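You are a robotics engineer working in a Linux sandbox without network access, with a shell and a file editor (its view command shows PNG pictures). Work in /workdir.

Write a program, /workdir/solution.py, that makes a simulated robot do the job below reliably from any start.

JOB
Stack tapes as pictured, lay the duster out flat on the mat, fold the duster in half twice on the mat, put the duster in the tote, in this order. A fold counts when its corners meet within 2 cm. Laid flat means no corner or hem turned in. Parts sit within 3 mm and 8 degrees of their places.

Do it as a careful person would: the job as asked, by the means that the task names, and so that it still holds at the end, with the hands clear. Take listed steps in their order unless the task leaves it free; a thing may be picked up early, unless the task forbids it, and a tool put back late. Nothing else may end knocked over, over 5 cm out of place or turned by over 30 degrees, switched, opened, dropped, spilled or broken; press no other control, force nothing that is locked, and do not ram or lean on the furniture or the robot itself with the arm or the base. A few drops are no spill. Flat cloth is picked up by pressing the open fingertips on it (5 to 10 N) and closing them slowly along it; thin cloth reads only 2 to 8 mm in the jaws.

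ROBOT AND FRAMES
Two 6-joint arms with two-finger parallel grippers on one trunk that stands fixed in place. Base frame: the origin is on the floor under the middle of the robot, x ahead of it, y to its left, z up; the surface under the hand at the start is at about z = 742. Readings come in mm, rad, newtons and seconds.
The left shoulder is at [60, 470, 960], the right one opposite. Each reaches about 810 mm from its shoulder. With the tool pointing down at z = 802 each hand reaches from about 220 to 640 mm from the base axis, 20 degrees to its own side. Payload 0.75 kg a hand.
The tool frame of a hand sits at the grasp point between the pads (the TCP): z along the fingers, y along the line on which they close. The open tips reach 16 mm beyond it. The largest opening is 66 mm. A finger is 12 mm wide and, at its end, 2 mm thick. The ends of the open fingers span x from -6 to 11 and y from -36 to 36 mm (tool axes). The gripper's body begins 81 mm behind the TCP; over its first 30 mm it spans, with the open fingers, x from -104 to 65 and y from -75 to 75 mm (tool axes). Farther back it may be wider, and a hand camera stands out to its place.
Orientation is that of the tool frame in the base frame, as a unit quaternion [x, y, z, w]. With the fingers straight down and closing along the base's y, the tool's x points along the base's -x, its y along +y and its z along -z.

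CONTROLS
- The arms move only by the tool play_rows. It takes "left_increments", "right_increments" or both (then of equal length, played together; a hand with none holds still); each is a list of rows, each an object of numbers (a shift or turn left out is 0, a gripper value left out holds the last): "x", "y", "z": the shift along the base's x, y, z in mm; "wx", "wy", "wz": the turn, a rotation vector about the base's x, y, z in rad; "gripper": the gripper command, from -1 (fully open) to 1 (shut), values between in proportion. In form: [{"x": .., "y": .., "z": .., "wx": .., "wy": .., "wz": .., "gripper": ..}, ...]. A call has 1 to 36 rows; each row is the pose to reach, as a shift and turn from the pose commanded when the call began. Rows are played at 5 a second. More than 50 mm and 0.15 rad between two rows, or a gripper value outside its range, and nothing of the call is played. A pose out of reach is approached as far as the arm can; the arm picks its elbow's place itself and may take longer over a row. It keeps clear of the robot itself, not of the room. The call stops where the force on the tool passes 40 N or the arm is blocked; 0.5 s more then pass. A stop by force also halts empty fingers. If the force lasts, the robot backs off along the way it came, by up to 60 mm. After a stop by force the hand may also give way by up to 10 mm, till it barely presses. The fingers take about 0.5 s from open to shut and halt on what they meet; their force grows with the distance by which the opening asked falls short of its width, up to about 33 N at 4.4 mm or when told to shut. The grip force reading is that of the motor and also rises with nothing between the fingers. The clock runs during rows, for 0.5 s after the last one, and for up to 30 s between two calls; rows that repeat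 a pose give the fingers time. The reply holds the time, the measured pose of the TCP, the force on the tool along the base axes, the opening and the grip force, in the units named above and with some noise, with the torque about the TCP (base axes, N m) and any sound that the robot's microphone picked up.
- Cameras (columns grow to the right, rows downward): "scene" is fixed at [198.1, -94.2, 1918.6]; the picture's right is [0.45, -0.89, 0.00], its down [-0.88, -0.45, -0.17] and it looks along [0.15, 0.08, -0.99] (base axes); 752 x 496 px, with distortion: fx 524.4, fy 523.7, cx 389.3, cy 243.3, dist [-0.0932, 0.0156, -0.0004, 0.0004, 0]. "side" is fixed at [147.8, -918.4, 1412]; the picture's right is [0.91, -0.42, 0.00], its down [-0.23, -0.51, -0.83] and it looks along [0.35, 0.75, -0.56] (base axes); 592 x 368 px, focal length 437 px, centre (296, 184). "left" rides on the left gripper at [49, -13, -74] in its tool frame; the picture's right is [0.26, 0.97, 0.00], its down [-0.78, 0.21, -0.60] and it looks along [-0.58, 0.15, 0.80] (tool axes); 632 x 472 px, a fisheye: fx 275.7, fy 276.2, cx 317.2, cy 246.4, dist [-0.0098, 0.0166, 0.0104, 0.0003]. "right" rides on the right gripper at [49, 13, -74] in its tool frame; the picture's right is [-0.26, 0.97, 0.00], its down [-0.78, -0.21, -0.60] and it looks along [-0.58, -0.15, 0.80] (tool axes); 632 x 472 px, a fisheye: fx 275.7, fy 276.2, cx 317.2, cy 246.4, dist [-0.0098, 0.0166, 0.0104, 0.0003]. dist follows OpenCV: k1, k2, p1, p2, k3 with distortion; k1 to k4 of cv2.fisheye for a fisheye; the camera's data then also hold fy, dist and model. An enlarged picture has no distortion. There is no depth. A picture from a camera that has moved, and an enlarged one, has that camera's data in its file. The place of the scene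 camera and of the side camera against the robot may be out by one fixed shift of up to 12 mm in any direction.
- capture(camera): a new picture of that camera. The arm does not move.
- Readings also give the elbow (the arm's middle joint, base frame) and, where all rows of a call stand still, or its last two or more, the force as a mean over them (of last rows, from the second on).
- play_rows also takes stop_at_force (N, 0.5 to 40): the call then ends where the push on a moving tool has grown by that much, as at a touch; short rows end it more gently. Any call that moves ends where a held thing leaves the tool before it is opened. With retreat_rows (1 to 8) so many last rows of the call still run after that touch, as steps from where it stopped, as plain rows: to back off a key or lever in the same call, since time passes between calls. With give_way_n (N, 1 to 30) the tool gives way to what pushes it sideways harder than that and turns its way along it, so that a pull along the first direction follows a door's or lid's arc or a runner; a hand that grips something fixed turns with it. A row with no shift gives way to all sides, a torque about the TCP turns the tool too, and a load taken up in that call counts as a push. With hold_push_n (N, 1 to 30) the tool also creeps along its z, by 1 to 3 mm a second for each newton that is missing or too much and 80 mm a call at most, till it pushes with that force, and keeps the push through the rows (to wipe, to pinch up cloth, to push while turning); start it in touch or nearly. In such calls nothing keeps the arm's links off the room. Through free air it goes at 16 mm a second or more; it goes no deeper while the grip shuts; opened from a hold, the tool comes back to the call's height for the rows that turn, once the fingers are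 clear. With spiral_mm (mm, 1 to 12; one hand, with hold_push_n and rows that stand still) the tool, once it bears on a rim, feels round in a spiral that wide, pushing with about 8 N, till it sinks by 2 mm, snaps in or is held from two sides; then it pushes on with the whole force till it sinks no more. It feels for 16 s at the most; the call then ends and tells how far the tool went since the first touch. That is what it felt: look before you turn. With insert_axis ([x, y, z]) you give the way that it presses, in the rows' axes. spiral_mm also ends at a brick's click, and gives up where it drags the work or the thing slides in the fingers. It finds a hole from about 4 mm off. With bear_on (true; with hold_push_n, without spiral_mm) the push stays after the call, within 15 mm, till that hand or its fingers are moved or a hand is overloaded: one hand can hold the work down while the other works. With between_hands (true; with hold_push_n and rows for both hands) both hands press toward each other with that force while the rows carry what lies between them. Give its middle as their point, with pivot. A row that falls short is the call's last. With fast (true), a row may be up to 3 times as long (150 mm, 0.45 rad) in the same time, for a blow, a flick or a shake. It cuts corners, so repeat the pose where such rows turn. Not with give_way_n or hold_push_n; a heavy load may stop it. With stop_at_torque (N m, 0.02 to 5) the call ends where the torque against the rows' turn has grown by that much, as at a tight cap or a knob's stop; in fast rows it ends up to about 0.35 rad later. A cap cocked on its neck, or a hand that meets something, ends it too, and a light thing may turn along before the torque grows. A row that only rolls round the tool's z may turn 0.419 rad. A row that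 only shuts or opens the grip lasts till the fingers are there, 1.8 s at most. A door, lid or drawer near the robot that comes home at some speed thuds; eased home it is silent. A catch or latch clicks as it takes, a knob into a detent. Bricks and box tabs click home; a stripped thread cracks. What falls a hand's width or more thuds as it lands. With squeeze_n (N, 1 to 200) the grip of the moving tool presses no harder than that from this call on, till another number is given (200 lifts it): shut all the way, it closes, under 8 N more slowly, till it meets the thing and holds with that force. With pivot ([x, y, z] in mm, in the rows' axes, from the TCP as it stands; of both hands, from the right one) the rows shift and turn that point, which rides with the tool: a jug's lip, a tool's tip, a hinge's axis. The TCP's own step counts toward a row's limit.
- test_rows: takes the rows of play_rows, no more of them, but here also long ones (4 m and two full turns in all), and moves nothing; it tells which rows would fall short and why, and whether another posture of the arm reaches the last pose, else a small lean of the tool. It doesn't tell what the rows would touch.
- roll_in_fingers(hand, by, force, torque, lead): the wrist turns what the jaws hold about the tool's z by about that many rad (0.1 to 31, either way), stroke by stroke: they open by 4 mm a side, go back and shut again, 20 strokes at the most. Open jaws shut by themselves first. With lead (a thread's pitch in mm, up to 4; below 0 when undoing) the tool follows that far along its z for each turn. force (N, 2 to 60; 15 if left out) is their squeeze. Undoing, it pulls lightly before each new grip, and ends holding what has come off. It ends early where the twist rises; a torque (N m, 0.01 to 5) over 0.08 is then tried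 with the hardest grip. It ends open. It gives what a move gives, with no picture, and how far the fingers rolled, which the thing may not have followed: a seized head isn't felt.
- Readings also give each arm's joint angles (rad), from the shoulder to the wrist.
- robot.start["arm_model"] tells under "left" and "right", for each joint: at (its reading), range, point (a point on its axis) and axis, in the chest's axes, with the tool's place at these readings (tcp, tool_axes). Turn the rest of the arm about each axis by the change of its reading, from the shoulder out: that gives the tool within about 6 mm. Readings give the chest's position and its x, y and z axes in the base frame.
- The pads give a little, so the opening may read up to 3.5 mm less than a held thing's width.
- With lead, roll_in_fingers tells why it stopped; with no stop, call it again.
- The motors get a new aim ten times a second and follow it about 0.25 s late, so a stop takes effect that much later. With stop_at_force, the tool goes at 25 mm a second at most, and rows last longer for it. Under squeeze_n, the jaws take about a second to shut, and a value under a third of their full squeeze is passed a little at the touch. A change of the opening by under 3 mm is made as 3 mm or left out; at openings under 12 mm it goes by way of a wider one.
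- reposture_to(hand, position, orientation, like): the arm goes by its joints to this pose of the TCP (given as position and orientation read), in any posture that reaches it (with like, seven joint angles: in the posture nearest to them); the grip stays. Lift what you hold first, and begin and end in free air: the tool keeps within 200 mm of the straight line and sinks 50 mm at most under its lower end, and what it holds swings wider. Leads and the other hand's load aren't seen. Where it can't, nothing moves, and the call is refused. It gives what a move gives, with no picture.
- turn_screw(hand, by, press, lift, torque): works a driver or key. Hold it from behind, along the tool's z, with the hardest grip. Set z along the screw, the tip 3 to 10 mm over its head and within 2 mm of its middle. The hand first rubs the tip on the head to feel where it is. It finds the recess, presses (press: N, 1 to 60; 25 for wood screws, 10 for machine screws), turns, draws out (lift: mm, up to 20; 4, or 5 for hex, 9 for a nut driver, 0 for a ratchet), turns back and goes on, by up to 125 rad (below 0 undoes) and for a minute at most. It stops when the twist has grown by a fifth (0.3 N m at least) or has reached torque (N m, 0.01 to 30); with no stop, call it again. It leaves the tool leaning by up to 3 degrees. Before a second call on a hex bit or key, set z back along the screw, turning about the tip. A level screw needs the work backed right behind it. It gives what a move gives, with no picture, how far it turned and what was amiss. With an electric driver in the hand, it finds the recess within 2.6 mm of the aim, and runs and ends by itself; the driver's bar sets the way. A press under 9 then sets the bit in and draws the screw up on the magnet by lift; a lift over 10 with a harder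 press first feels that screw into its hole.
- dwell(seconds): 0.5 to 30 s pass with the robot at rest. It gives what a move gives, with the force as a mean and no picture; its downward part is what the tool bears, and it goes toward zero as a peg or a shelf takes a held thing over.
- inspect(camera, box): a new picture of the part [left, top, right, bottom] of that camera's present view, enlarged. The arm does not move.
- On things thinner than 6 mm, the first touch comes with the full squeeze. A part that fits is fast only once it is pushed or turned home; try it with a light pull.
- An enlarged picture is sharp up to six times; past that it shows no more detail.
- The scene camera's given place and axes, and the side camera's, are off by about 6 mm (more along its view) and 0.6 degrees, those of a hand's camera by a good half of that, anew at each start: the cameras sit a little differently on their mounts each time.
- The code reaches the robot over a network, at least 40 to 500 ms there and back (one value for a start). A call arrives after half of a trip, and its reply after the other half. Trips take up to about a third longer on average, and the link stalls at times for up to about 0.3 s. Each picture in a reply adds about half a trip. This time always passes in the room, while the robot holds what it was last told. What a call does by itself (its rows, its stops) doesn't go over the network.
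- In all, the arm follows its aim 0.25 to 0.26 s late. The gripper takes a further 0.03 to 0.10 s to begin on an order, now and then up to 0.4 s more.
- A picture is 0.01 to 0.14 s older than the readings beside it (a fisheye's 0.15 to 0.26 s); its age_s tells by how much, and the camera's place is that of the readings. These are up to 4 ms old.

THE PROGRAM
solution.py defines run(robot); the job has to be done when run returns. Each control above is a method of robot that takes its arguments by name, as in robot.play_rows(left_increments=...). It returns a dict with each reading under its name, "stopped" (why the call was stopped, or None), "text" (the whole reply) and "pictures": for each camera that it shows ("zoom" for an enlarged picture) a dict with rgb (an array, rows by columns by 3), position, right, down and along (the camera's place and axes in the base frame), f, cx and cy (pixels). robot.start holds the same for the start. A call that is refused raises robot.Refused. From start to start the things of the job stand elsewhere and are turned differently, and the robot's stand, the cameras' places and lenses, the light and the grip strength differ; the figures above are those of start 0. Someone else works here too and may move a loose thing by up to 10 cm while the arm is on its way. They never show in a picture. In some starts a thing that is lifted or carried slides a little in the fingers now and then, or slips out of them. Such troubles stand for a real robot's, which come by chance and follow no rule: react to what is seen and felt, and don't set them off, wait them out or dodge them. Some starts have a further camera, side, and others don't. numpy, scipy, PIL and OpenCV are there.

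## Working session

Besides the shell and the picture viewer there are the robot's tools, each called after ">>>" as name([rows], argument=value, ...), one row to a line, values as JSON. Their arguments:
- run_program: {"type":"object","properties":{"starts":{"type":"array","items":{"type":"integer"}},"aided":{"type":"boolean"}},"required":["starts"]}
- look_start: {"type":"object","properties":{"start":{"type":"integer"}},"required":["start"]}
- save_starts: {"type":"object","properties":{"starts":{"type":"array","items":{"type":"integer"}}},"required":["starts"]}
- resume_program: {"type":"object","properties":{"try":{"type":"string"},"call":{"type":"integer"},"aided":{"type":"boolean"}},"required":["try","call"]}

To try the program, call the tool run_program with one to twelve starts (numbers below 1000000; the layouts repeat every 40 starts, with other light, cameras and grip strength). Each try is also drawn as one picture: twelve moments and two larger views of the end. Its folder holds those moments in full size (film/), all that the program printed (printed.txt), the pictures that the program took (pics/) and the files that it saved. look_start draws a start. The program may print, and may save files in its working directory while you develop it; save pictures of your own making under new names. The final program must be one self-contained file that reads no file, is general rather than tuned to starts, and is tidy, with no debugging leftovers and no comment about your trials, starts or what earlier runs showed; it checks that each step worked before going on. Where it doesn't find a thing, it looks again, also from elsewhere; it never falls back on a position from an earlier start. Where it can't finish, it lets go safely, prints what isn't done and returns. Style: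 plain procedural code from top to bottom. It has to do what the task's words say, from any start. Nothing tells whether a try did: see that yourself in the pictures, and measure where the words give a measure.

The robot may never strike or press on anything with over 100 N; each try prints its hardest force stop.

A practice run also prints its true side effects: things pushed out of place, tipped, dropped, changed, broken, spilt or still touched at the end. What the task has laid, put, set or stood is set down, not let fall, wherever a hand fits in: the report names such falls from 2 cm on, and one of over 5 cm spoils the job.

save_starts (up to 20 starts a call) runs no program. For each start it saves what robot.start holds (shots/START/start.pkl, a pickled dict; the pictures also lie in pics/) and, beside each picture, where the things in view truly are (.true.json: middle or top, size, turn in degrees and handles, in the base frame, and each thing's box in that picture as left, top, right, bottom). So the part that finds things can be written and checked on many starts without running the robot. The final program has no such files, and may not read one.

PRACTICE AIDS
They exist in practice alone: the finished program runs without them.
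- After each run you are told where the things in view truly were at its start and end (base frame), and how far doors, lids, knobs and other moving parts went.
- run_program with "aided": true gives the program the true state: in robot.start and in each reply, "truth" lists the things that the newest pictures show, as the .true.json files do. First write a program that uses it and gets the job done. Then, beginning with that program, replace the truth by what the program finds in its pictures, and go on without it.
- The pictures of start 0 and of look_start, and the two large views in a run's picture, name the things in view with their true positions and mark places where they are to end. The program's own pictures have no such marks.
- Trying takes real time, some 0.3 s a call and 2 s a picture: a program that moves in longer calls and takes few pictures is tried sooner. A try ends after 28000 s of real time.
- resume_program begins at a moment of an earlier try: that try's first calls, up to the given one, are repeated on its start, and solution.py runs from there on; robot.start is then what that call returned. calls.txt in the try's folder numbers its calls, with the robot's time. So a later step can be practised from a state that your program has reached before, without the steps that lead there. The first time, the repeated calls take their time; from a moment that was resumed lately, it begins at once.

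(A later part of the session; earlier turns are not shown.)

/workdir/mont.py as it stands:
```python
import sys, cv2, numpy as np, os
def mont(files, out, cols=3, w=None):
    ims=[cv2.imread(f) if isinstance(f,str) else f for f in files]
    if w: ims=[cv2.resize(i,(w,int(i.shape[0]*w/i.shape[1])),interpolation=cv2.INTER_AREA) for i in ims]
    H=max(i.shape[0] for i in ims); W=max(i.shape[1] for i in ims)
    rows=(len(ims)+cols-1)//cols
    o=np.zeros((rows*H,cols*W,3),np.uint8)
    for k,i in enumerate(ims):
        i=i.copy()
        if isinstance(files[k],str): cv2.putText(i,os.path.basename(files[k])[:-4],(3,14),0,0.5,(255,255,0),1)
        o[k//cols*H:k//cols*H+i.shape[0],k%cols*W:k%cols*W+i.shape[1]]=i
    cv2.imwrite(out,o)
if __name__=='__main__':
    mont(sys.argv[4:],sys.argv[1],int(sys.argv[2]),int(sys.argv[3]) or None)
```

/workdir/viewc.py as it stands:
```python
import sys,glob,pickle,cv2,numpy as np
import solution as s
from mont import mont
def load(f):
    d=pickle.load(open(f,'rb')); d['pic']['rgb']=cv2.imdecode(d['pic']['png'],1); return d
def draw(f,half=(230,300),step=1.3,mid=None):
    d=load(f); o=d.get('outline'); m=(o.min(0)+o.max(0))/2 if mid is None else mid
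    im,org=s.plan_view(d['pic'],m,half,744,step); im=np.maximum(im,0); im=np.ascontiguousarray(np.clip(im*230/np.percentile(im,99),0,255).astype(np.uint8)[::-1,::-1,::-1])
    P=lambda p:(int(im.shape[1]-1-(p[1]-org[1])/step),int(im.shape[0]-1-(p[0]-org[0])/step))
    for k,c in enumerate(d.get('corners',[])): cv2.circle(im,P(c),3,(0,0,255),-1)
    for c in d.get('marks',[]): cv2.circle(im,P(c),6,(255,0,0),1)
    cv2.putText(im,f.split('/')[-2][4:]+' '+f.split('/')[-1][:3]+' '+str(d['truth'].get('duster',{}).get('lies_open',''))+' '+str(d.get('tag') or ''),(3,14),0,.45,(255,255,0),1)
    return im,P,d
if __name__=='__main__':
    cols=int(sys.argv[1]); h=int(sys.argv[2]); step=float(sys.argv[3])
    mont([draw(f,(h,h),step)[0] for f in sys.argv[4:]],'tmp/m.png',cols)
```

```bash
cd /workdir && cat src/h_spread.py src/i_fold.py
```

```text
# ---------------------------------------------------------------- laying the duster flat

def hang_and_trail(plan):
    """Lift the duster by one spot until it hangs free and trail it down rightward, which lays a corner bare."""
    if not take({"left": plan}):
        return give_up(["left"])
    end = at((on_mat(nearest() + 75, 0)[0], max(-115, on_mat(0, -145)[1])), MAT_Z + 10)
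    start = end + (-10, 470, 415)
    yaw = hand_yaw("left") + bearing(start - end) - bearing(plan[3])
    yaws = {"left": outward("left", end) + np.clip(wrap(yaw - outward("left", end)), -1.8, 1.8)}
    top = at(plan[1] + 0.3 * (start[:2] - plan[1]), start[2] + 10)
    if not carry({"left": line(tip("left"), top, 4) + line(top, start, 4)}, yaws, 35, 5):
        return give_up(["left"])
    bend = at(start[:2] + 0.25 * (end - start)[:2], start[2] - 50)
    carry({"left": line(start, bend, 2) + line(bend, end, 6)}, yaws)
    release(["left"])


def fetch(plan):
    """The right hand draws the duster to where the left one reaches it."""
    if not take({"right": plan}):
        return give_up(["right"])
    goal = at((on_mat(nearest() + 55, 0)[0], 90), MAT_Z + 10)
    carry({"right": [tip("right") + 160 * UP, goal + 160 * UP, goal]}, {"right": outward("right", goal)})
    release(["right"])


def pull(hand):
    """The force across the arm's plane, where the joints' friction hardly shows."""
    force = np.array(state["reading"].get(hand + "_mean force", state["reading"][hand + "_wrist_force"]))
    return -SIDE[hand] * force[:2] @ across(heading(outward(hand, tip(hand))))


def carry_both(stops, span, yaws, step=25.0, rest=0):
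    """Take the hands, span apart across the mat, through stops (x and y on the mat, height)."""
    return carry({hand: [at(on_mat(x, y + SIDE[hand] * span / 2), MAT_Z + height) for x, y, height in stops] for hand in HANDS},
                 yaws, step, rest)


def spread(plans, body, by_hem):
    """Lift the duster by two grips, draw it taut and trail it down over the mat.

    body is a point within the cloth. Held by a hem, it is laid down with the same face up."""
    if not take(plans):
        return give_up()
    held = (tip("left") - tip("right"))[:2]
    middle, span = (tip("left") + tip("right"))[:2] / 2, norm(held) - 6
    swing = wrap(state["mat"][1] + np.pi / 2 - bearing(held))
    yaws = {hand: hand_yaw(hand) + swing for hand in HANDS}
    away = by_hem and (body - middle) @ across(held) > 0
    free = DUSTER_SIDE - 20 if by_hem else 255
    side = np.clip(-state["mat"][0][1], -12, 12) if by_hem else max(30, 40 - state["mat"][0][1])
    high = on_mat(-60, side)
    routes = {hand: [at(middle + share ** 2 * (high - middle) + SIDE[hand] * span / 2 * heading(bearing(held) + swing * share ** 2),
                        MAT_Z + (free + 30) * min(1, 1.3 * share)) for share in np.linspace(0.15, 1, 7)] for hand in HANDS}
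    if not carry(routes, yaws, 30, 3):
        return give_up()
    for _ in range(20 * by_hem):
        note('  span', round(span), round(norm(tip('left') - tip('right')), 1), 'pull %.1f %.1f' % (pull('left'), pull('right')), grip_width('left'), grip_width('right'))  # DEV
        if pull("left") + pull("right") > 3 or norm(tip("left") - tip("right")) > DUSTER_SIDE - 26:
            break
        span += 8
        carry_both([(-60, side, free + 30)], span, yaws, 30, 2)
    span = norm(tip("left") - tip("right")) - 2
    note('taut', round(span), 'away', away, 'swing %.2f' % swing)  # DEV
    near = nearest() + TAB
    if away:
        approach = [(-222, side, free + 30), (-222, side, free - 20)]
        end = near + DUSTER_SIDE - 2 * TAB
        trail = [(-120, side, free - 45), (end - 25, side, 32)]
    else:
        first, end = (205, near) if by_hem else (150, near + 15)
        approach = [(first, side, free + 30), (first - 10, side, free + 8)]
        trail = [(first - 120, side, free - 25), (end + 25, side, 32)]
    if not carry_both(approach, span, yaws, 25, 3):
        return give_up()
    for hand in HANDS:
        trust_reading(hand, 0.5)
    carry_both(trail, span, yaws, 22)
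    for hand in HANDS:
        trust_reading(hand)
    carry_both([(end, side, 14)], span, yaws, 12, 1)
    for hand in HANDS: show(hand, 'down %s' % from_mat(tip(hand)))  # DEV
    release()
    return away


def share_out(outline, spots, wanted=None):
    """Two spots dealt to the hands in the way that suits them best: (cost, plans), or None."""
    options = []
    for pair in (spots, spots[::-1]):
        swing = abs(wrap(bearing(pair[0][0] - pair[1][0]) - np.pi / 2))
        plans = {hand: plan_grip(hand, outline, spot, wanted) for hand, spot in zip(HANDS, pair)} if swing < 1.9 else {}
        if plans and all(plans.values()):
            options.append((swing + sum(plan[0] for plan in plans.values()), plans))
    return min(options, key=lambda option: option[0]) if options else None


def corner_grips(outline, first, last):
    """Grips at the two ends of the hem that runs from one index of the outline to another: (cost, plans), or None."""
    return share_out(outline, [spot_at(outline, first), spot_at(outline, last)], bearing(across(outline[last] - outline[first])))


def hem_grips(outline, favour):
    """Grips at two corners that have a whole straight hem between them, or None; favour is the best way for it to face."""
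    corners = find_corners(outline, 2.15)
    angles = angles_along(outline, 35)
    options = []
    for first in corners:
        for last in corners:
            hem = stretch(outline, first, last)
            length = norm(hem[-1] - hem[0])
            dealt = 0.86 < length / DUSTER_SIDE < 1.05 and len(hem) < 1.2 * length and bulge(hem) < 26 and corner_grips(outline, first, last)
            if dealt:
                doubt = abs(length - 0.98 * DUSTER_SIDE) / 15 + bulge(hem) / 15 + abs(angles[[first, last]] - np.pi / 2).sum() / 0.6
                options.append((doubt + 0.3 * dealt[0] + 1.5 * across(unit(hem[-1] - hem[0])) @ favour, dealt[1]))
    note('hems', np.round(sorted(o[0] for o in options), 1))  # DEV
    return min(options, key=lambda option: option[0])[1] if options else None


def apex_grips(outline):
    """Where the duster lies doubled in a triangle: grips at its far corner and its right one, which share a hem; or None."""
    x, y = from_mat(outline).T
    apex, end = (x - 0.2 * abs(y - y.mean())).argmax(), (y + 0.3 * x).argmin()
    note('apex', from_mat(outline[[apex, end]]).round().tolist(), np.degrees(angles_along(outline, 25)[apex]).round())  # DEV
    dealt = (200 < norm(outline[apex] - outline[end]) < 1.05 * DUSTER_SIDE and angles_along(outline, 25)[apex] < 2.2
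             and corner_grips(outline, end, apex))
    return dealt[1] if dealt else None


def slant_grips(outline):
    """Where the outline spans a diagonal: a grip at its right end, and one on a hem some way short of its left end."""
    thinned = outline[::2]
    lengths = norm(thinned[:, None] - thinned[None])
    right, left = sorted(2 * np.array(np.unravel_index(lengths.argmax(), lengths.shape)), key=lambda index: outline[index, 1])
    note('diameter', lengths.max().round())  # DEV
    if lengths.max() < 1.22 * DUSTER_SIDE:
        return None
    axis, options = unit(outline[left] - outline[right]), []
    for step in (-100, -80, -60, 0, 60, 80, 100):
        index = (left + step) % len(outline)
        aside = abs((outline[index] - outline[left]) @ across(axis))
        dealt = aside >= 0.45 * abs(step) and share_out(outline, [spot_at(outline, right), spot_at(outline, index, 0.5 if step else 0.8)])
        if dealt and step:
            beyond = (index + 15 * np.sign(step)) % len(outline)
            crooked = bulge(stretch(outline, *((left, beyond) if step > 0 else (beyond, left))))
            options.append((abs(aside / abs(step) - 0.71) * 100 + 2 * crooked - 0.3 * aside + 5 * dealt[0], dealt[1]))
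        elif dealt:
            options.append((100, dealt[1]))
    return min(options, key=lambda option: option[0])[1] if options else None


def loose_end(hand, outline, spurned=(), top_only=False):
    """A grip at the spot within the hand's reach that is most likely a corner, or None."""
    merit = norm(outline - outline.mean(0)) - 25 * abs(angles_along(outline, 20) - np.pi / 2)
    for place in spurned:
        merit -= 150 * (norm(outline - place) < 70)
    plans = (plan_grip(hand, outline, spot_at(outline, index), top_only=top_only) for index in np.argsort(-merit)[::4])
    return next((plan for plan in plans if plan), None)


def lay_flat():
    """Open the duster step by step until it lies flat on the mat; its outline."""
    steps, spurned, away = [], [], False
    for _ in range(DEV.get('steps', 24)):
        outline = see_duster()
        hems = next((k for k, step in enumerate(steps[::-1]) if step != "hem"), len(steps))
        if lies_flat(outline, 9 + 1.5 * steps.count("hem")):
            return outline
        hem = (openness(outline) > 0.75 and hems < 6 and hem_grips(outline, heading(np.pi * away))
               or steps[-1:] == ["slant"] and apex_grips(outline))
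        slant = not hem and steps[-1:] == ["hang"] and slant_grips(outline)
        steps.append("hem" if hem else "slant" if slant else "hang")
        note('ACTION', steps[-1])  # DEV
        if hem or slant:
            away, spurned = spread(hem or slant, outline.mean(0), bool(hem)), []
            continue
        top_only = steps[-3:] == ["hang"] * 3 and steps.count("hang") % 2 == 1
        DEV['top'] = top_only  # DEV
        plan = loose_end("left", outline, spurned, top_only)
        if plan:
            hang_and_trail(plan)
            spurned = [tip("left")[:2]]
        elif loose_end("right", outline):
            fetch(loose_end("right", outline))
        else:
            break
    raise Unfinished("the duster could not be laid flat")


# ---------------------------------------------------------------- folding

def corner_in(pic, guess, out, side, z=MAT_Z + 3):
    """Where a picture shows the corner that is expected at guess, with edges facing out and side; or None."""
    outline = cloth_outline(pic, guess - 15 * (out + side), 70, z, 1000)
    if outline is None:
        return None
    local = (outline - guess) @ np.array([out, side]).T
    inside = local[local.sum(1).argmax()] - local
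    edges = [local[(abs(inside[:, 1 - i] - 14) < 7) & (inside[:, i] < 25), i] for i in (0, 1)]
    if min(map(len, edges)) == 0:
        return None
    return guess + edges[0].max() * out + edges[1].max() * side


def hem_yaw(ends):
    """The bearing across a hem with these ends (hand: place), the left hand's end being on the left."""
    return bearing(ends["left"] - ends["right"]) - np.pi / 2


def see_corners(guesses, sense, tolerance):
    """Each hand looks at its corner of a hem that faces along its yaw (sense 1) or against it; the corners, or None."""
    way, corners = heading(hem_yaw(guesses)), {}
    for hand in HANDS:
        pic = look(hand)
        corners[hand] = corner_in(pic, guesses[hand], sense * way, SIDE[hand] * across(way))
        keep_pic('p_' + hand, pic); note('corner', hand, None if corners[hand] is None else (corners[hand] - guesses[hand]) @ np.array([way, across(way)]).T)  # DEV
        if corners[hand] is None or norm(corners[hand] - guesses[hand]) > tolerance:
            return None
    return corners


def hem_rotation(hand, yaw):
    """The hand's rotation on a hem: closing across it, and leaning along it so that the wrists keep apart."""
    return tool(yaw - SIDE[hand] * np.pi / 2, state["hem"]["lean"][hand])


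def hem_points(corners, ahead):
    """Where the hands hold a hem with these corners, moved ahead along its yaw."""
    way = heading(hem_yaw(corners))
    return {hand: corners[hand] + ahead * way - SIDE[hand] * state["hem"]["inset"][hand] * across(way) for hand in HANDS}


def hem_at(middle, yaw):
    """The corners of the held hem when it has this middle and yaw."""
    return {hand: middle + SIDE[hand] * state["hem"]["length"] / 2 * across(heading(yaw)) for hand in HANDS}


def held_hem():
    """The middle of the held hem and the bearing across it."""
    tips, insets = {hand: tip(hand)[:2] for hand in HANDS}, state["hem"]["inset"]
    yaw = hem_yaw(tips)
    return (tips["left"] + tips["right"] + (insets["left"] - insets["right"]) * across(heading(yaw))) / 2, yaw


def carry_hem(stops, step=18.0, rest=0):
    """Take the held hem through stops (corners, ahead, height); tells whether both hands still have it."""
    move({hand: [leaning(hand, at(hem_points(corners, ahead)[hand], MAT_Z + height), hem_rotation(hand, hem_yaw(corners)))
                 for corners, ahead, height in stops] for hand in HANDS}, step, rest)
    return holds_cloth(HANDS)


def take_hem(corners, leans, all_layers):
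    """Pick up the hem between these corners (hand: xy) with both hands; tells whether they have it."""
    state["hem"] = dict(inset={hand: DEV.get("inset", {}).get(hand, 12.0) for hand in HANDS}, lean=leans, length=norm(corners["left"] - corners["right"]) - 4)

    def grips():
        return {hand: (xy, hem_rotation(hand, hem_yaw(corners))) for hand, xy in hem_points(corners, GRIP_SPAN / 2 - GRIP_MARGIN).items()}

    corners = hover(grips()) and see_corners(corners, -1, 18)
    if not corners or not touch_down(grips()):
        return False
    keep_state('bed')  # DEV
    corners = see_corners(corners, -1, 15) or corners
    way = heading(hem_yaw(corners))
    state["hem"]["inset"] = {hand: SIDE[hand] * (corners[hand] - tip(hand)[:2]) @ across(way) for hand in HANDS}
    state["hem"]["depth"] = {hand: (tip(hand)[:2] - corners[hand]) @ way + GRIP_SPAN / 2 for hand in HANDS}
    note('hold', {h: (round(float(state['hem']['depth'][h]), 1), round(float(state['hem']['inset'][h]), 1)) for h in HANDS})  # DEV
    state["hem"]["corners"] = corners
    return sweep_up({hand: way for hand in HANDS}) if all_layers or DEV.get('sweep') else pinch_up(HANDS)


def left_behind(hand):
    """Whether cloth still lies where the hand has just lifted its corner from."""
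    corners = state["hem"]["corners"]
    way = heading(hem_yaw(corners))
    points = [at(corners[hand] + ahead * way - SIDE[hand] * inward * across(way), MAT_Z + 1) for ahead in range(2, 24, 3) for inward in range(3, 19, 3)]
    pic = look(hand)
    share = np.mean(sample(yellowness(pic["rgb"].astype(np.float32)), project(pic, np.array(points))) > 0.3)
    keep_pic('p_behind' + hand, pic); note('left behind', hand, '%.2f' % share)  # DEV
    return share > 0.4


def lay_on(guesses, sense):
    """Bring the held hem down on the one whose corners lie near guesses, moving along its yaw (sense 1) or against it."""
    if not carry_hem([(guesses, -90 * sense, 78)], rest=2):
        return give_up()
    corners = see_corners(guesses, sense, 70) or guesses
    keep_state('mid'); tc('mid')  # DEV
    tab = DEV.get('tab', TAB)
    for distance, height in ((tab + 28, 42), (tab + 11, 25), (tab, 15)):
        for hand in HANDS:
            trust_reading(hand)
        carry_hem([(corners, -distance * sense, height)], 12, 1)
    for hand in HANDS: show(hand, 'low %s' % ((tip(hand) - at(hem_points(corners, -tab * sense)[hand], MAT_Z + 15)) @ turn(hem_yaw(corners) * UP))); snap(hand, 'low' + hand)  # DEV
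    keep_state('low')  # DEV
    held = holds_cloth(HANDS)
    release()
    return held


def near_end(outline):
    """The two corners (hand: xy) of the outline's side that faces the robot."""
    corners = fit_box(outline)
    right, left = sorted(corners[np.argsort(from_mat(corners)[:, 0])[:2]], key=lambda corner: corner[1])
    return dict(left=left, right=right)


def fold_once(outline):
    """Hang the flat duster up by its near hem, turn it and lay it down doubled over, the crease toward the tote."""
    if not take_hem(near_end(outline), dict(left=0.0, right=0.0), False):
        return give_up()
    keep_state('held')  # DEV
    start, start_yaw = held_hem()
    free, half, yaw = DUSTER_SIDE - 22, DUSTER_SIDE / 2, state["mat"][1] - np.pi / 2
    goal = on_mat(nearest() + half - 20, min(MAT_HALF[1] - 45, 130 - state["mat"][0][1]))
    run_up = np.clip(235 - goal[1], 40, 100)
    corners = hem_at(goal, yaw)
    rise = [(hem_at(start + share ** 2 * (goal - start), start_yaw + share ** 2 * (yaw - start_yaw)), -run_up * share ** 2,
             (free + 22) * min(1, 1.3 * share)) for share in np.linspace(0.15, 1, 7)]
    if not carry_hem(rise, 30, 5):
        return give_up()
    for hand in HANDS:
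        trust_reading(hand, 0.5)
        show(hand, 'top')  # DEV
    carry_hem([(corners, 12 - run_up, free + 8), (corners, 60, free - 28), (corners, 95, free - 45), (corners, half + 5, free - half)])
    for hand in HANDS:
        trust_reading(hand, 0.5)
        show(hand, 'turn')  # DEV
    return lay_on(corners, -1)


def fold_again(outline):
    """Draw the oblong nearer by its near end, then turn that end over onto the other."""
    if not take_hem(near_end(outline), dict(left=0.48, right=0.58), True) or left_behind("left"):
        return give_up()
    keep_state('held'); tc('held')  # DEV
    start, yaw = held_hem()
    far = start + (max(on_mat(-10, 0)[0], BODY_FRONT_X + 280) - start[0]) / np.cos(yaw) * heading(yaw)
    corners = hem_at(far, yaw)
    if not carry_hem([(corners, ((start - far) @ heading(yaw) - 190) / 2, 115), (corners, -190, 170)], rest=1):
        return give_up()
    for hand in HANDS:
        trust_reading(hand, 0.5)
    carry_hem([(corners, -165, 145)])
    return lay_on(corners, 1)


def is_folded(outline, length):
    """Whether the outline is a neat oblong of this length and half the duster's width."""
    corners = fit_box(outline)
    gaps, stray = box_misfit(outline, corners)
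    excess = np.sort(sides_of(corners)) - np.repeat([DUSTER_SIDE / 2, length], 2)
    note('folded? open %.3f' % openness(outline), 'sides', sides_of(corners), 'gaps', gaps, 'stray %.1f' % stray, 'at', from_mat(corners).round().tolist())  # DEV
    return -20 < excess.min() and excess.max() < 20 and stray < 20


# ---------------------------------------------------------------- into the tote

def put_in_tote(outline):
    """Sweep up the folded duster's closed edge and draw it low over the rim into the tote."""
    corners = fit_box(outline)
    near, far = sorted(corners[np.argsort(from_mat(corners)[:, 1])[:2]], key=lambda corner: corner[0])
    way = across(unit(far - near))
    plan = plan_grip("right", outline, ((near + far) / 2 + 10 * way, bearing(way), 0.15))
    if not plan or not take({"right": plan}, True):
        return give_up(["right"])
    keep_state('held'); tc('held')  # DEV
    yaws = {"right": hand_yaw("right") + wrap(state["tote"][1] + np.pi / 2 - bearing(way))}
    route = [at(plan[1] - 50 * way, MAT_Z + 75), at(tote_point(45, TOTE_HALF[1] + 70), MAT_Z + 100), at(tote_point(45, 60), MAT_Z + 100)]
    if not carry({"right": route}, yaws, 20, 1):
        return give_up(["right"])
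    tc('rim')  # DEV
    for stops in (((-6, 90), (-33, 60), (-53, 30)), ((-63, 12),)):
        trust_reading("right")
        carry({"right": [at(tote_point(45, y), TOTE_FLOOR_Z + height) for y, height in stops]}, yaws, 12, 1)
    held = holds_cloth(["right"])
    release(["right"])
    return held
```

```bash
cd /workdir && cat src/dev.py exp.py tmp/seq.py; cat mk.sh s.sh r.sh
```

```text
# ---------------------------------------------------------------- DEV ONLY
import time, pickle, sys, traceback, os
np.set_printoptions(suppress=True, linewidth=200, precision=1)
DEV = {'t0': time.time(), 'n': 0, 'truth': {}, 'log': None}
def note(*a):
    if DEV['log'] is None: DEV['log'] = open('notes.txt', 'w')
    print('[%d %.0fs %.0fr]' % (DEV['n'], state['reading'].get('time_s', 0), time.time() - DEV['t0']), *a, file=DEV['log'], flush=True)
class Spy:
    def __init__(s, r): s.r = r; s.start = r.start; s.Refused = r.Refused
    def __getattr__(s, n):
        f = getattr(s.r, n)
        def g(**k):
            DEV['n'] += 1
            r = f(**k)
            for t in r.get('truth') or []:
                DEV['truth'][t['name'] + ('_box' if t['name'] == 'tote' and 'centre' in t else '')] = t
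            if r.get('stopped'): note('stopped:', r['stopped'])
            extra = [l for l in r['text'].split('\n') if not l.startswith(('left_', 'right_', 'chest', 'time_s', 'taken', 'stopped')) and 'times; it' not in l and 'joints allow' not in l and 'stops so far' not in l]
            if extra: note('said:', ' | '.join(extra))
            return r
        return g
def show(hand, tag=''):
    r = state['reading']; p, R = where(hand); a = aimed(hand)
    note(tag, hand, 'tip', tip(hand), 'lag', p - a[0], np.degrees(turn_between(a[1], R)), 'F', r.get(hand + '_mean force', r[hand + '_wrist_force']), 'w', grip_width(hand), 'gf', r[hand + '_grip_force'])
def true_to_world(p):
    m = DEV['truth']['mat']; p = np.array(p, float)
    return at(on_mat(*(p[:2] - m['top'][:2])), p[2])
def true_corners():
    return np.array([true_to_world(p) for p in DEV['truth']['duster']['own_corners']])
def keep(name, obj):
    pickle.dump(obj, open(name + '.pkl', 'wb'))
def keep_pic(name, pic, **k):
    q = {a: b for a, b in pic.items() if a != 'rgb'}; q['png'] = cv2.imencode('.png', pic['rgb'])[1]
    keep('%03d_%s' % (DEV['n'], name), dict(pic=q, truth=dict(DEV['truth']), mat=state.get('mat'), **k))
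def keep_state(name='state'):
    st = {k: v for k, v in state.items() if k not in ('robot', 'reading', 'views', 'fingers')}
    st['views'] = {h: [{a: b for a, b in p.items() if a != 'rgb'} for p in state['views'][h]] for h in HANDS}
    st['fingers'] = {h: ({a: b for a, b in p.items() if a != 'rgb'}, e) for h, (p, e) in state['fingers'].items()}
    keep('%03d_%s' % (DEV['n'], name), (st, DEV['truth'], DEV['n']))
def load_state(robot, path):
    st, tr, n = pickle.load(open(path, 'rb')); state.update(st); state['robot'] = robot; state['reading'] = robot.start; DEV['truth'] = tr; DEV['n'] = n
def cal_report():
    note('mat', state['mat'][0], np.degrees(state['mat'][1]), 'true', DEV['truth'].get('mat', {}).get('top'), 'scene', state['scene_pose'][0] - given_pose(state['scene'])[0], np.degrees(turn_between(given_pose(state['scene'])[1], state['scene_pose'][1])))
    for h in HANDS:
        e = state['errors'][h]
        ms = [edge_misfit(p, p['edge'], hand_camera_pose(p, e)) for p in state['views'][h]]
        p, ed = state['fingers'][h]
        note(h, np.degrees(e[:9]), e[9:15], np.degrees(e[15:]), [(len(m), round(float(np.median(abs(m))), 2)) for m in ms], 'fing %.2f' % np.median(abs(edge_misfit(p, ed, mounted(camera_in_tool(p), e)))))


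def guarded(f):
    def g(robot):
        try: f(Spy(robot))
        except Exception as e:
            note(traceback.format_exc()); print('EXC', repr(e), traceback.extract_tb(e.__traceback__)[-1][1:3])
    return g
def log_cloth(pic, outline):
    if 'duster' in DEV['truth']:
        keep_pic('cloth', pic, outline=outline, corners=true_corners(), tag=DEV.get('tag'))
        note('cloth open %.2f' % openness(outline), DEV['truth']['duster']['lies_open'], np.c_[from_mat(true_corners()), true_corners()[:, 2]].round().astype(int).tolist())
    else:
        keep_pic('cloth', pic, outline=outline, tag=DEV.get('tag')); note('cloth open %.2f' % openness(outline))
    keep_state()
def log_pinch(hand, grip):
    note('pinch', hand, from_mat(grip[0]), 'off', tip(hand) - at(grip[0], MAT_Z), 'lean %.2f' % norm(tilt_of(where(hand)[1])), 'w', grip_width(hand))
def snap(hand, tag, box=(200, 70, 460, 270)):
    keep_pic('p_' + tag, dict(state['robot'].inspect(camera=hand, box=list(box))['pictures']['zoom']))
def named_corners(o):
    c = fit_box(o); m = from_mat(c) - from_mat(c).mean(0)
    return {k: c[np.argmax(m @ v)] for k, v in dict(nl=(-1, 1), nr=(-1, -1), fl=(1, 1), fr=(1, -1)).items()}
def probe(poses):
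    args = {}
    for h, pose in poses.items():
        pose = as_read(h, pose); place, rot = state['aim'][h]
        args[h + '_increments'] = [dict(zip(("x", "y", "z", "wx", "wy", "wz"), np.r_[pose[0] - place, turn_between(rot, pose[1])].tolist()))]
    return state['robot'].r.test_rows(**args)['text'][:230].replace('\n', ' | ')
def short_end(o):
    c = fit_box(o); sides = [(c[k], c[k - 1]) for k in range(4) if norm(c[k] - c[k - 1]) < 230]
    a, b = min(sides, key=lambda s: s[0][0] + s[1][0])
    return dict(left=a, right=b) if a[1] > b[1] else dict(left=b, right=a)
def variant():
    p = '/workdir/tmp/variant'; k = int(open(p).read()); open(p, 'w').write(str(k + 1)); return k
def tc(tag=''):
    look('scene'); c = true_corners()
    note(tag, np.c_[from_mat(c), c[:, 2]].round().astype(int).tolist(), 'spread %.0f' % norm(c[:, None] - c[None]).max())
def zoom_corners(tag):
    c = true_corners()
    done = []
    for p in c:
        if all(norm(p - q) > 60 for q in done):
            done.append(p); keep_pic('p_' + tag, look_closely(at(p, MAT_Z), 55), corners=c)
def pairs():
    c = true_corners(); m = np.c_[from_mat(c), c[:, 2]]
    k = min(([(0, 1), (3, 2)], [(0, 3), (1, 2)]), key=lambda ps: sum(norm(c[a] - c[b]) for a, b in ps))
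    note('PAIRS', [((m[a] - m[b]).round().tolist(), round(float(norm(c[a] - c[b])))) for a, b in k], c[:, 2].tolist())
def shifted(hand, by, z=None):
    place, rotation = aimed(hand); point = place + rotation @ TIP + at(by, 0)
    return tip_pose(point if z is None else at(point, MAT_Z + z), rotation)
def iron(hands, way, span=60, steps=5):
    play({h: [aimed(h)] * 5 for h in hands}, hold_push_n=4, insert_axis=[0, 0, -1])
    for h in hands: show(h, 'pressed')
    starts = {h: (tip(h), where(h)[1]) for h in hands}
    for share in np.arange(1, steps + 1) / steps:
        play({h: [tip_pose(at(starts[h][0][:2] + share * span / 2 * way, tip(h)[2]), starts[h][1])] * 3 for h in hands}, {h: share * span for h in hands}, hold_push_n=4, insert_axis=[0, 0, -1])
        for h in hands: note('iron', h, tip(h) - starts[h][0], grip_width(h))
    move({h: [shifted(h, (0, 0), 60)] for h in hands}, 15)
@guarded
def run(robot):
    load_state(robot, '/workdir/runs/052_start8/424_low.pkl')
    v = variant(); note('VARIANT', v)
    way = heading(held_hem()[1])
    if v == 0:
        play({h: [aimed(h)] * 3 for h in HANDS}, {h: [14, 20, 24] for h in HANDS})
        tc('opened')
        move({h: [shifted(h, (0, 0), 10), shifted(h, 45 * way, 10)] for h in HANDS}, 8, 1)
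        for h in HANDS: show(h, 'stroked')
        tc('stroked'); snap('left', 'a')
        move({h: [shifted(h, (0, 0), 60)] for h in HANDS}, 15)
    if v == 1:
        play({h: [aimed(h)] * 3 for h in HANDS}, {h: [14, 20, 24] for h in HANDS})
        move({h: [shifted(h, (0, 0), 60)] for h in HANDS}, 15)
        tc('released')
        side = dict(left=14 * across(way), right=0 * way)
        move({h: [shifted(h, side[h] - 38 * way, 60), shifted(h, side[h] - 38 * way, 14)] for h in HANDS}, 15, 1, widths={h: 0 for h in HANDS})
        snap('left', 'a')
        iron(HANDS, way, 64)
    tc('up'); snap('left', 'b')
    release()
    o = see_duster(); is_folded(o, DUSTER_SIDE / 2); tc('F2'); zoom_corners('f2')
def take_corner(hand, corner, yaw, inset, lean, all_layers):
    way = heading(yaw); side = SIDE[hand] * across(way)
    rotation = tool(yaw - SIDE[hand] * np.pi / 2, lean)
    grips = lambda: {hand: (corner + (GRIP_SPAN / 2 - GRIP_MARGIN) * way - inset * side, rotation)}
    if not hover(grips()): return None
    pic = look(hand); seen = corner_in(pic, corner, -way, side); keep_pic('p_' + hand, pic)
    note('corner', hand, None if seen is None else (seen - corner) @ np.array([way, side]).T)
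    if seen is not None and norm(seen - corner) < 45: corner = seen
    if not touch_down(grips()): return None
    pic = look(hand); seen = corner_in(pic, corner, -way, side); keep_pic('p_' + hand, pic)
    note('corner', hand, None if seen is None else (seen - corner) @ np.array([way, side]).T)
    if seen is not None and norm(seen - corner) < 8: corner = seen
    pinned = tip(hand)[:2] + GRIP_SPAN / 2 * way
    note('hold', hand, (pinned - corner) @ way, (corner - pinned) @ side)
    ok = sweep_up({hand: way}) if all_layers else pinch_up([hand])
    return (corner, pinned) if ok else None

def take_end(outline):
    corners = near_end(outline); yaw = hem_yaw(corners); way = heading(yaw)
    DEV['lift'] = 25
    got = take_corner('left', corners['left'], yaw, DEV.get('inset2', 30), 0.0, True)
    if not got: return False
    corners['left'], left = got
    state['hem'] = dict(corners=corners)
    tc('left up'); snap('left', 'up', (170, 20, 490, 260))
    move({'left': [tip_pose(at(left, MAT_Z + 14), tool(yaw - np.pi / 2, 0.7))]}, 15)
    tc('leaned'); show('left', 'leaned')
    got = take_corner('right', corners['right'], yaw, 8, 0.45, DEV.get('rsweep'))
    if not got: return False
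    corners['right'], right = got
    state['hem'] = dict(corners=corners, lean=dict(left=0.55, right=0.5), length=(corners['left'] - corners['right']) @ across(way) - 3,
                        inset=dict(left=(corners['left'] - left) @ across(way), right=(right - corners['right']) @ across(way)))
    note(state['hem'])
    return True

def lay_on2(guesses, sense):
    if not carry_hem([(guesses, -90 * sense, 78)], rest=2):
        return give_up()
    corners = see_corners(guesses, sense, 70) or guesses
    yaw = hem_yaw(corners)
    corners = hem_at(corners['left'] - state['hem']['length'] / 2 * across(heading(yaw)), yaw)
    keep_state('mid'); tc('mid')  # DEV
    tab = DEV.get('tab', TAB)
    for distance, height in ((tab + 28, 42), (tab + 11, 25), (tab, 15)):
        for hand in HANDS:
            trust_reading(hand)
        carry_hem([(corners, -distance * sense, height)], 12, 1)
    for hand in HANDS: show(hand, 'low %s' % ((tip(hand) - at(hem_points(corners, -tab * sense)[hand], MAT_Z + 15)) @ turn(hem_yaw(corners) * UP))); snap(hand, 'low' + hand)  # DEV
    keep_state('low')  # DEV
    held = holds_cloth(HANDS)
    release()
    return held

def fold_drape2(outline):
    if not take_end(outline):
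        return give_up()
    tc('held')
    start, start_yaw = held_hem()
    free, half, yaw = DUSTER_SIDE - 22, DUSTER_SIDE / 2, state["mat"][1]
    goal = on_mat(-70, np.clip(-state["mat"][0][1], -60, 60))
    run_up = 80
    corners = hem_at(goal, yaw)
    rise = [(hem_at(start + share ** 2 * (goal - start), start_yaw + share ** 2 * (yaw - start_yaw)), -run_up * share ** 2,
             (free + 22) * min(1, 1.3 * share)) for share in np.linspace(0.15, 1, 7)]
    if not carry_hem(rise, 30, 5):
        return give_up()
    for hand in HANDS:
        trust_reading(hand, 0.5)
    tc('top'); keep_pic('p_top', look('left')); keep_state('top')
    carry_hem([(corners, 12 - run_up, free + 8), (corners, 40, free - 28), (corners, 75, free - 45), (corners, half - 15, free - half)])
    for hand in HANDS:
        trust_reading(hand, 0.5)
    tc('turn')
    return lay_on2(corners, -1)
#!/bin/bash
cd /workdir; cat src/[a-z]_*.py src/dev.py ${1:-exp.py} > solution.py; python3 -m py_compile solution.py; date
#!/bin/bash
# s.sh N COLS SIZE PATTERN : notes and pictures of the newest N runs
cd /workdir; date; ds=$(ls -d runs/* | tail -n $1)
for d in $ds; do echo $d; grep -E "${G:-VARI|hold|lifted| low|spread|corner|GIVE|stopped|behind|said|swept|PAIRS|Error}" $d/notes.txt | sed -e 's/^\[\([0-9]*\)[^]]*\]/\1/; s/ lag.*F \[/ F [/' | cut -c1-${CUT:-170}; done
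python3 v.py $2 $3 $(for d in $ds; do ls $d/*.pkl | grep -E "$4" | head -n $2; done)
#!/bin/bash
# r.sh COLS SIZE [SKIP]: notes and pictures of the newest run
cd /workdir; d=$(ls -d runs/* | tail -n 1); echo $d
grep -v -e '  got' ${NOBED:+-e ' bed '} $d/notes.txt | cut -c1-${CUT:-190}; python3 v.py $1 $2 $(ls $d/*_{p_*,cloth}.pkl 2>/dev/null | sort | tail -n +${3:-1})
```

```bash
cd /workdir && for d in runs/046_*; do echo $d $(grep -c . $d/notes.txt) $(tail -n 1 $d/notes.txt | cut -c1-60); grep -E "cloth open|ACTION" $d/notes.txt | sed -e 's/^\[[^]]*\] //; s/cloth open \([0-9.]*\) .*/\1/; s/ACTION //' | tr '\n' ' '; echo; done; grep -E "cloth open" runs/046_start8/notes.txt | cut -c1-220 | head -12; nproc; free -g | head -2
```

```text
runs/046_start0 159
0.25 hang 0.34 hang 0.42 slant 0.44 hem 0.26 hang 0.26 hang 0.32 hang 0.34 hang 0.35 hang 
runs/046_start1 206
0.26 hang 0.42 hang 0.43 slant 0.43 hang 0.49 slant 0.49 hem 0.80 hem 0.78 hem 0.78 hem 
runs/046_start10 157
0.20 hang 0.21 hang 0.42 hang 0.56 hang 0.35 hang 0.35 hang 0.38 hang 0.54 hang 0.43 hang 
runs/046_start12 180
0.27 hang 0.36 slant 0.42 hem 0.72 hang 0.48 slant 0.51 hang 0.48 hang 0.53 hang 0.54 slant 
runs/046_start17 252
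0.24 hang 0.33 hang 0.32 slant 0.54 hem 0.92 hem 0.88 hem 0.96 hang 0.26 hang 0.39 slant 
runs/046_start2 163
0.22 hang 0.35 hang 0.31 hang 0.32 hang 0.28 hang 0.31 hang 0.49 slant 0.52 hang 0.39 slant 
runs/046_start3 231 [432 791s 991r] END [[105, -255, 747], [78, -252, 755], [84,
0.24 hang 0.37 slant 0.45 hem 0.93 hem 0.97 hem 0.98 hem 0.99 0.49 0.25 
runs/046_start4 186
0.26 hang 0.30 hang 0.29 hang 0.34 hang 0.31 hang 0.24 hang 0.35 slant 0.46 hem 0.98 hem 
runs/046_start5 162
0.25 hang 0.35 hang 0.35 hang 0.30 hang 0.32 hang 0.32 hang 0.35 slant 0.37 hang 0.29 slant 
runs/046_start6 169
0.26 hang 0.35 hang 0.40 slant 0.56 hang 0.44 slant 0.35 hem 0.34 hang 0.35 slant 0.28 hang 
runs/046_start7 186
0.26 hang 0.32 hang 0.43 slant 0.57 hem 0.95 hem 0.98 hang 0.37 slant 0.53 hang 0.32 hang 
runs/046_start8 210 [425 894s 1042r] F2 [[-125, 169, 744], [-124, 145, 744], [18
0.25 hang 0.33 hang 0.45 slant 0.34 hem 0.78 hem 0.95 hem 1.00 0.48 0.46 
[167 316s 223r] cloth open 0.25 0.25 [[168, 335, 741], [182, 258, 767], [25, 289, 742], [36, 404, 742]]
[192 380s 324r] cloth open 0.33 0.34 [[-44, 28, 743], [-70, 240, 741], [-95, 349, 741], [-104, 191, 741]]
[216 442s 397r] cloth open 0.45 0.46 [[-148, 401, 754], [-41, 194, 741], [-52, -20, 747], [-191, 247, 741]]
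[245 509s 489r] cloth open 0.34 0.35 [[-98, 305, 747], [16, 229, 742], [-108, -16, 769], [60, 137, 748]]
[288 601s 639r] cloth open 0.78 0.78 [[-141, 139, 749], [-70, 12, 744], [195, -113, 765], [172, 145, 753]]
[322 682s 745r] cloth open 0.95 0.95 [[-141, -140, 743], [141, -131, 743], [155, 174, 748], [-148, 166, 753]]
[356 757s 846r] cloth open 1.00 0.98 [[-143, -148, 743], [171, -144, 746], [167, 159, 759], [-130, 164, 754]]
[394 835s 965r] cloth open 0.48 0.49 [[-119, 191, 748], [-116, 195, 742], [189, 169, 741], [178, 176, 759]]
[424 894s 1041r] cloth open 0.46 0.47 [[-125, 169, 744], [-124, 145, 744], [187, 165, 742], [174, 170, 760]]
2
               total        used        free      shared  buff/cache   available
Mem:               3           0           3           0           0           3
```

```bash
cd /workdir && cat v.py; python3 v.py 9 1800 $(for s in 0 2 4 5 6 10; do ls runs/046_start$s/*_cloth.pkl | head -9; done)
```

```text
import sys,glob,cv2,numpy as np
from viewc import load,draw
from mont import mont
# v.py COLS SIZE files : cloth plan views and raw pictures in one montage
size=int(sys.argv[2]); ims=[]
for f in sys.argv[3:]:
    if f.endswith('_cloth.pkl'): im=draw(f,(215,215),430/size)[0]
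    elif f.endswith('.png'): im=cv2.imread(f)
    else:
        d=load(f); im=d['pic']['rgb'][:,:,::-1].astype(np.float32); im=np.ascontiguousarray(np.clip(im*235/np.percentile(im,99.5),0,255).astype(np.uint8))
        cv2.putText(im,f.split('/')[-2][:3]+' '+f.split('/')[-1][:-4],(3,24),0,.8,(255,255,0),2)
    k=size/max(im.shape[:2]); ims.append(cv2.resize(im,None,fx=k,fy=k,interpolation=cv2.INTER_AREA))
mont(ims,'tmp/m.png',int(sys.argv[1]))
```

```bash
cd /workdir && cat viewc.py | head -40; python3 v.py 9 220 $(for s in 0 2 4 5 6 10; do ls runs/046_start$s/*_cloth.pkl | head -9; done)
```

```text
import sys,glob,pickle,cv2,numpy as np
import solution as s
from mont import mont
def load(f):
    d=pickle.load(open(f,'rb')); d['pic']['rgb']=cv2.imdecode(d['pic']['png'],1); return d
def draw(f,half=(230,300),step=1.3,mid=None):
    d=load(f); o=d.get('outline'); m=(o.min(0)+o.max(0))/2 if mid is None else mid
    im,org=s.plan_view(d['pic'],m,half,744,step); im=np.maximum(im,0); im=np.ascontiguousarray(np.clip(im*230/np.percentile(im,99),0,255).astype(np.uint8)[::-1,::-1,::-1])
    P=lambda p:(int(im.shape[1]-1-(p[1]-org[1])/step),int(im.shape[0]-1-(p[0]-org[0])/step))
    for k,c in enumerate(d.get('corners',[])): cv2.circle(im,P(c),3,(0,0,255),-1)
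    for c in d.get('marks',[]): cv2.circle(im,P(c),6,(255,0,0),1)
    cv2.putText(im,f.split('/')[-2][4:]+' '+f.split('/')[-1][:3]+' '+str(d['truth'].get('duster',{}).get('lies_open',''))+' '+str(d.get('tag') or ''),(3,14),0,.45,(255,255,0),1)
    return im,P,d
if __name__=='__main__':
    cols=int(sys.argv[1]); h=int(sys.argv[2]); step=float(sys.argv[3])
    mont([draw(f,(h,h),step)[0] for f in sys.argv[4:]],'tmp/m.png',cols)
```

View /workdir/tmp/m.png

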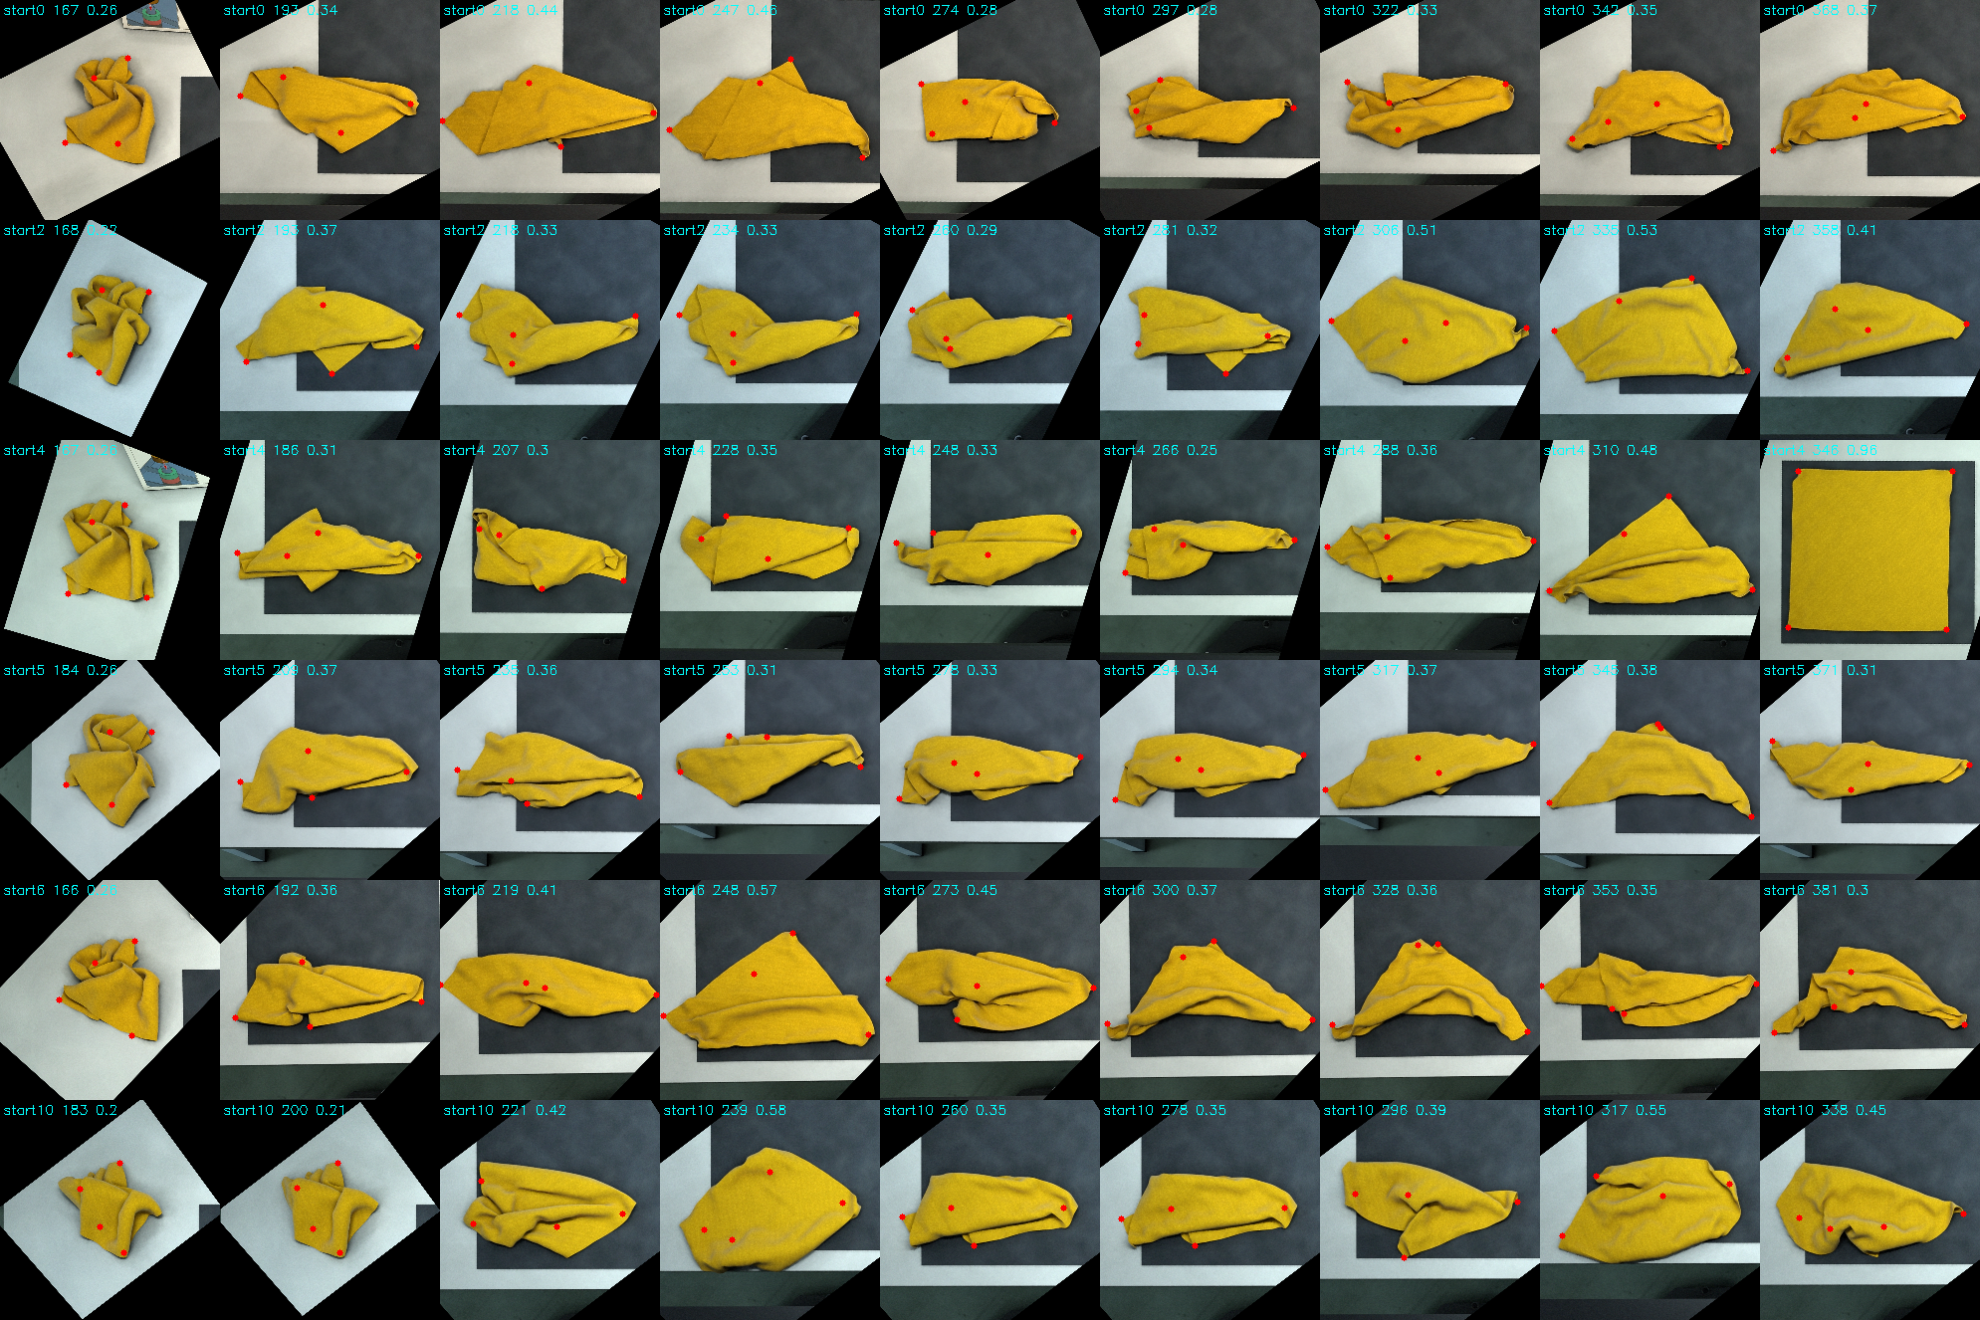

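```bash
cd /workdir && cat > tmp/tex.py <<'E'
import sys; sys.path.insert(0,'.')
from viewc import *
ims=[]
for f in ['runs/046_start4/348_cloth.pkl','runs/046_start4/310_cloth.pkl','runs/046_start2/193_cloth.pkl','runs/046_start0/193_cloth.pkl']:
    d=load(f); im=d['pic']['rgb']; print(im.shape,d['pic']['f'])
    g=im[:,:,:2].astype(np.float32).mean(2); h=g/cv2.GaussianBlur(g,(0,0),4)
    ims.append(np.ascontiguousarray(im[:,:,::-1])); ims.append(cv2.cvtColor(np.clip(128+(h-1)*2000,0,255).astype(np.uint8),cv2.COLOR_GRAY2BGR))
ims=[cv2.resize(i,(490,490)) for i in ims]
mont(ims,'tmp/m.png',4)
E
python3 tmp/tex.py
```

```text
Traceback (most recent call last):
  File "/workdir/tmp/tex.py", line 5, in <module>
    d=load(f); im=d['pic']['rgb']; print(im.shape,d['pic']['f'])
  File "/workdir/viewc.py", line 5, in load
    d=pickle.load(open(f,'rb')); d['pic']['rgb']=cv2.imdecode(d['pic']['png'],1); return d
                  ~~~~^^^^^^^^
FileNotFoundError: [Errno 2] No such file or directory: 'runs/046_start4/348_cloth.pkl'
```

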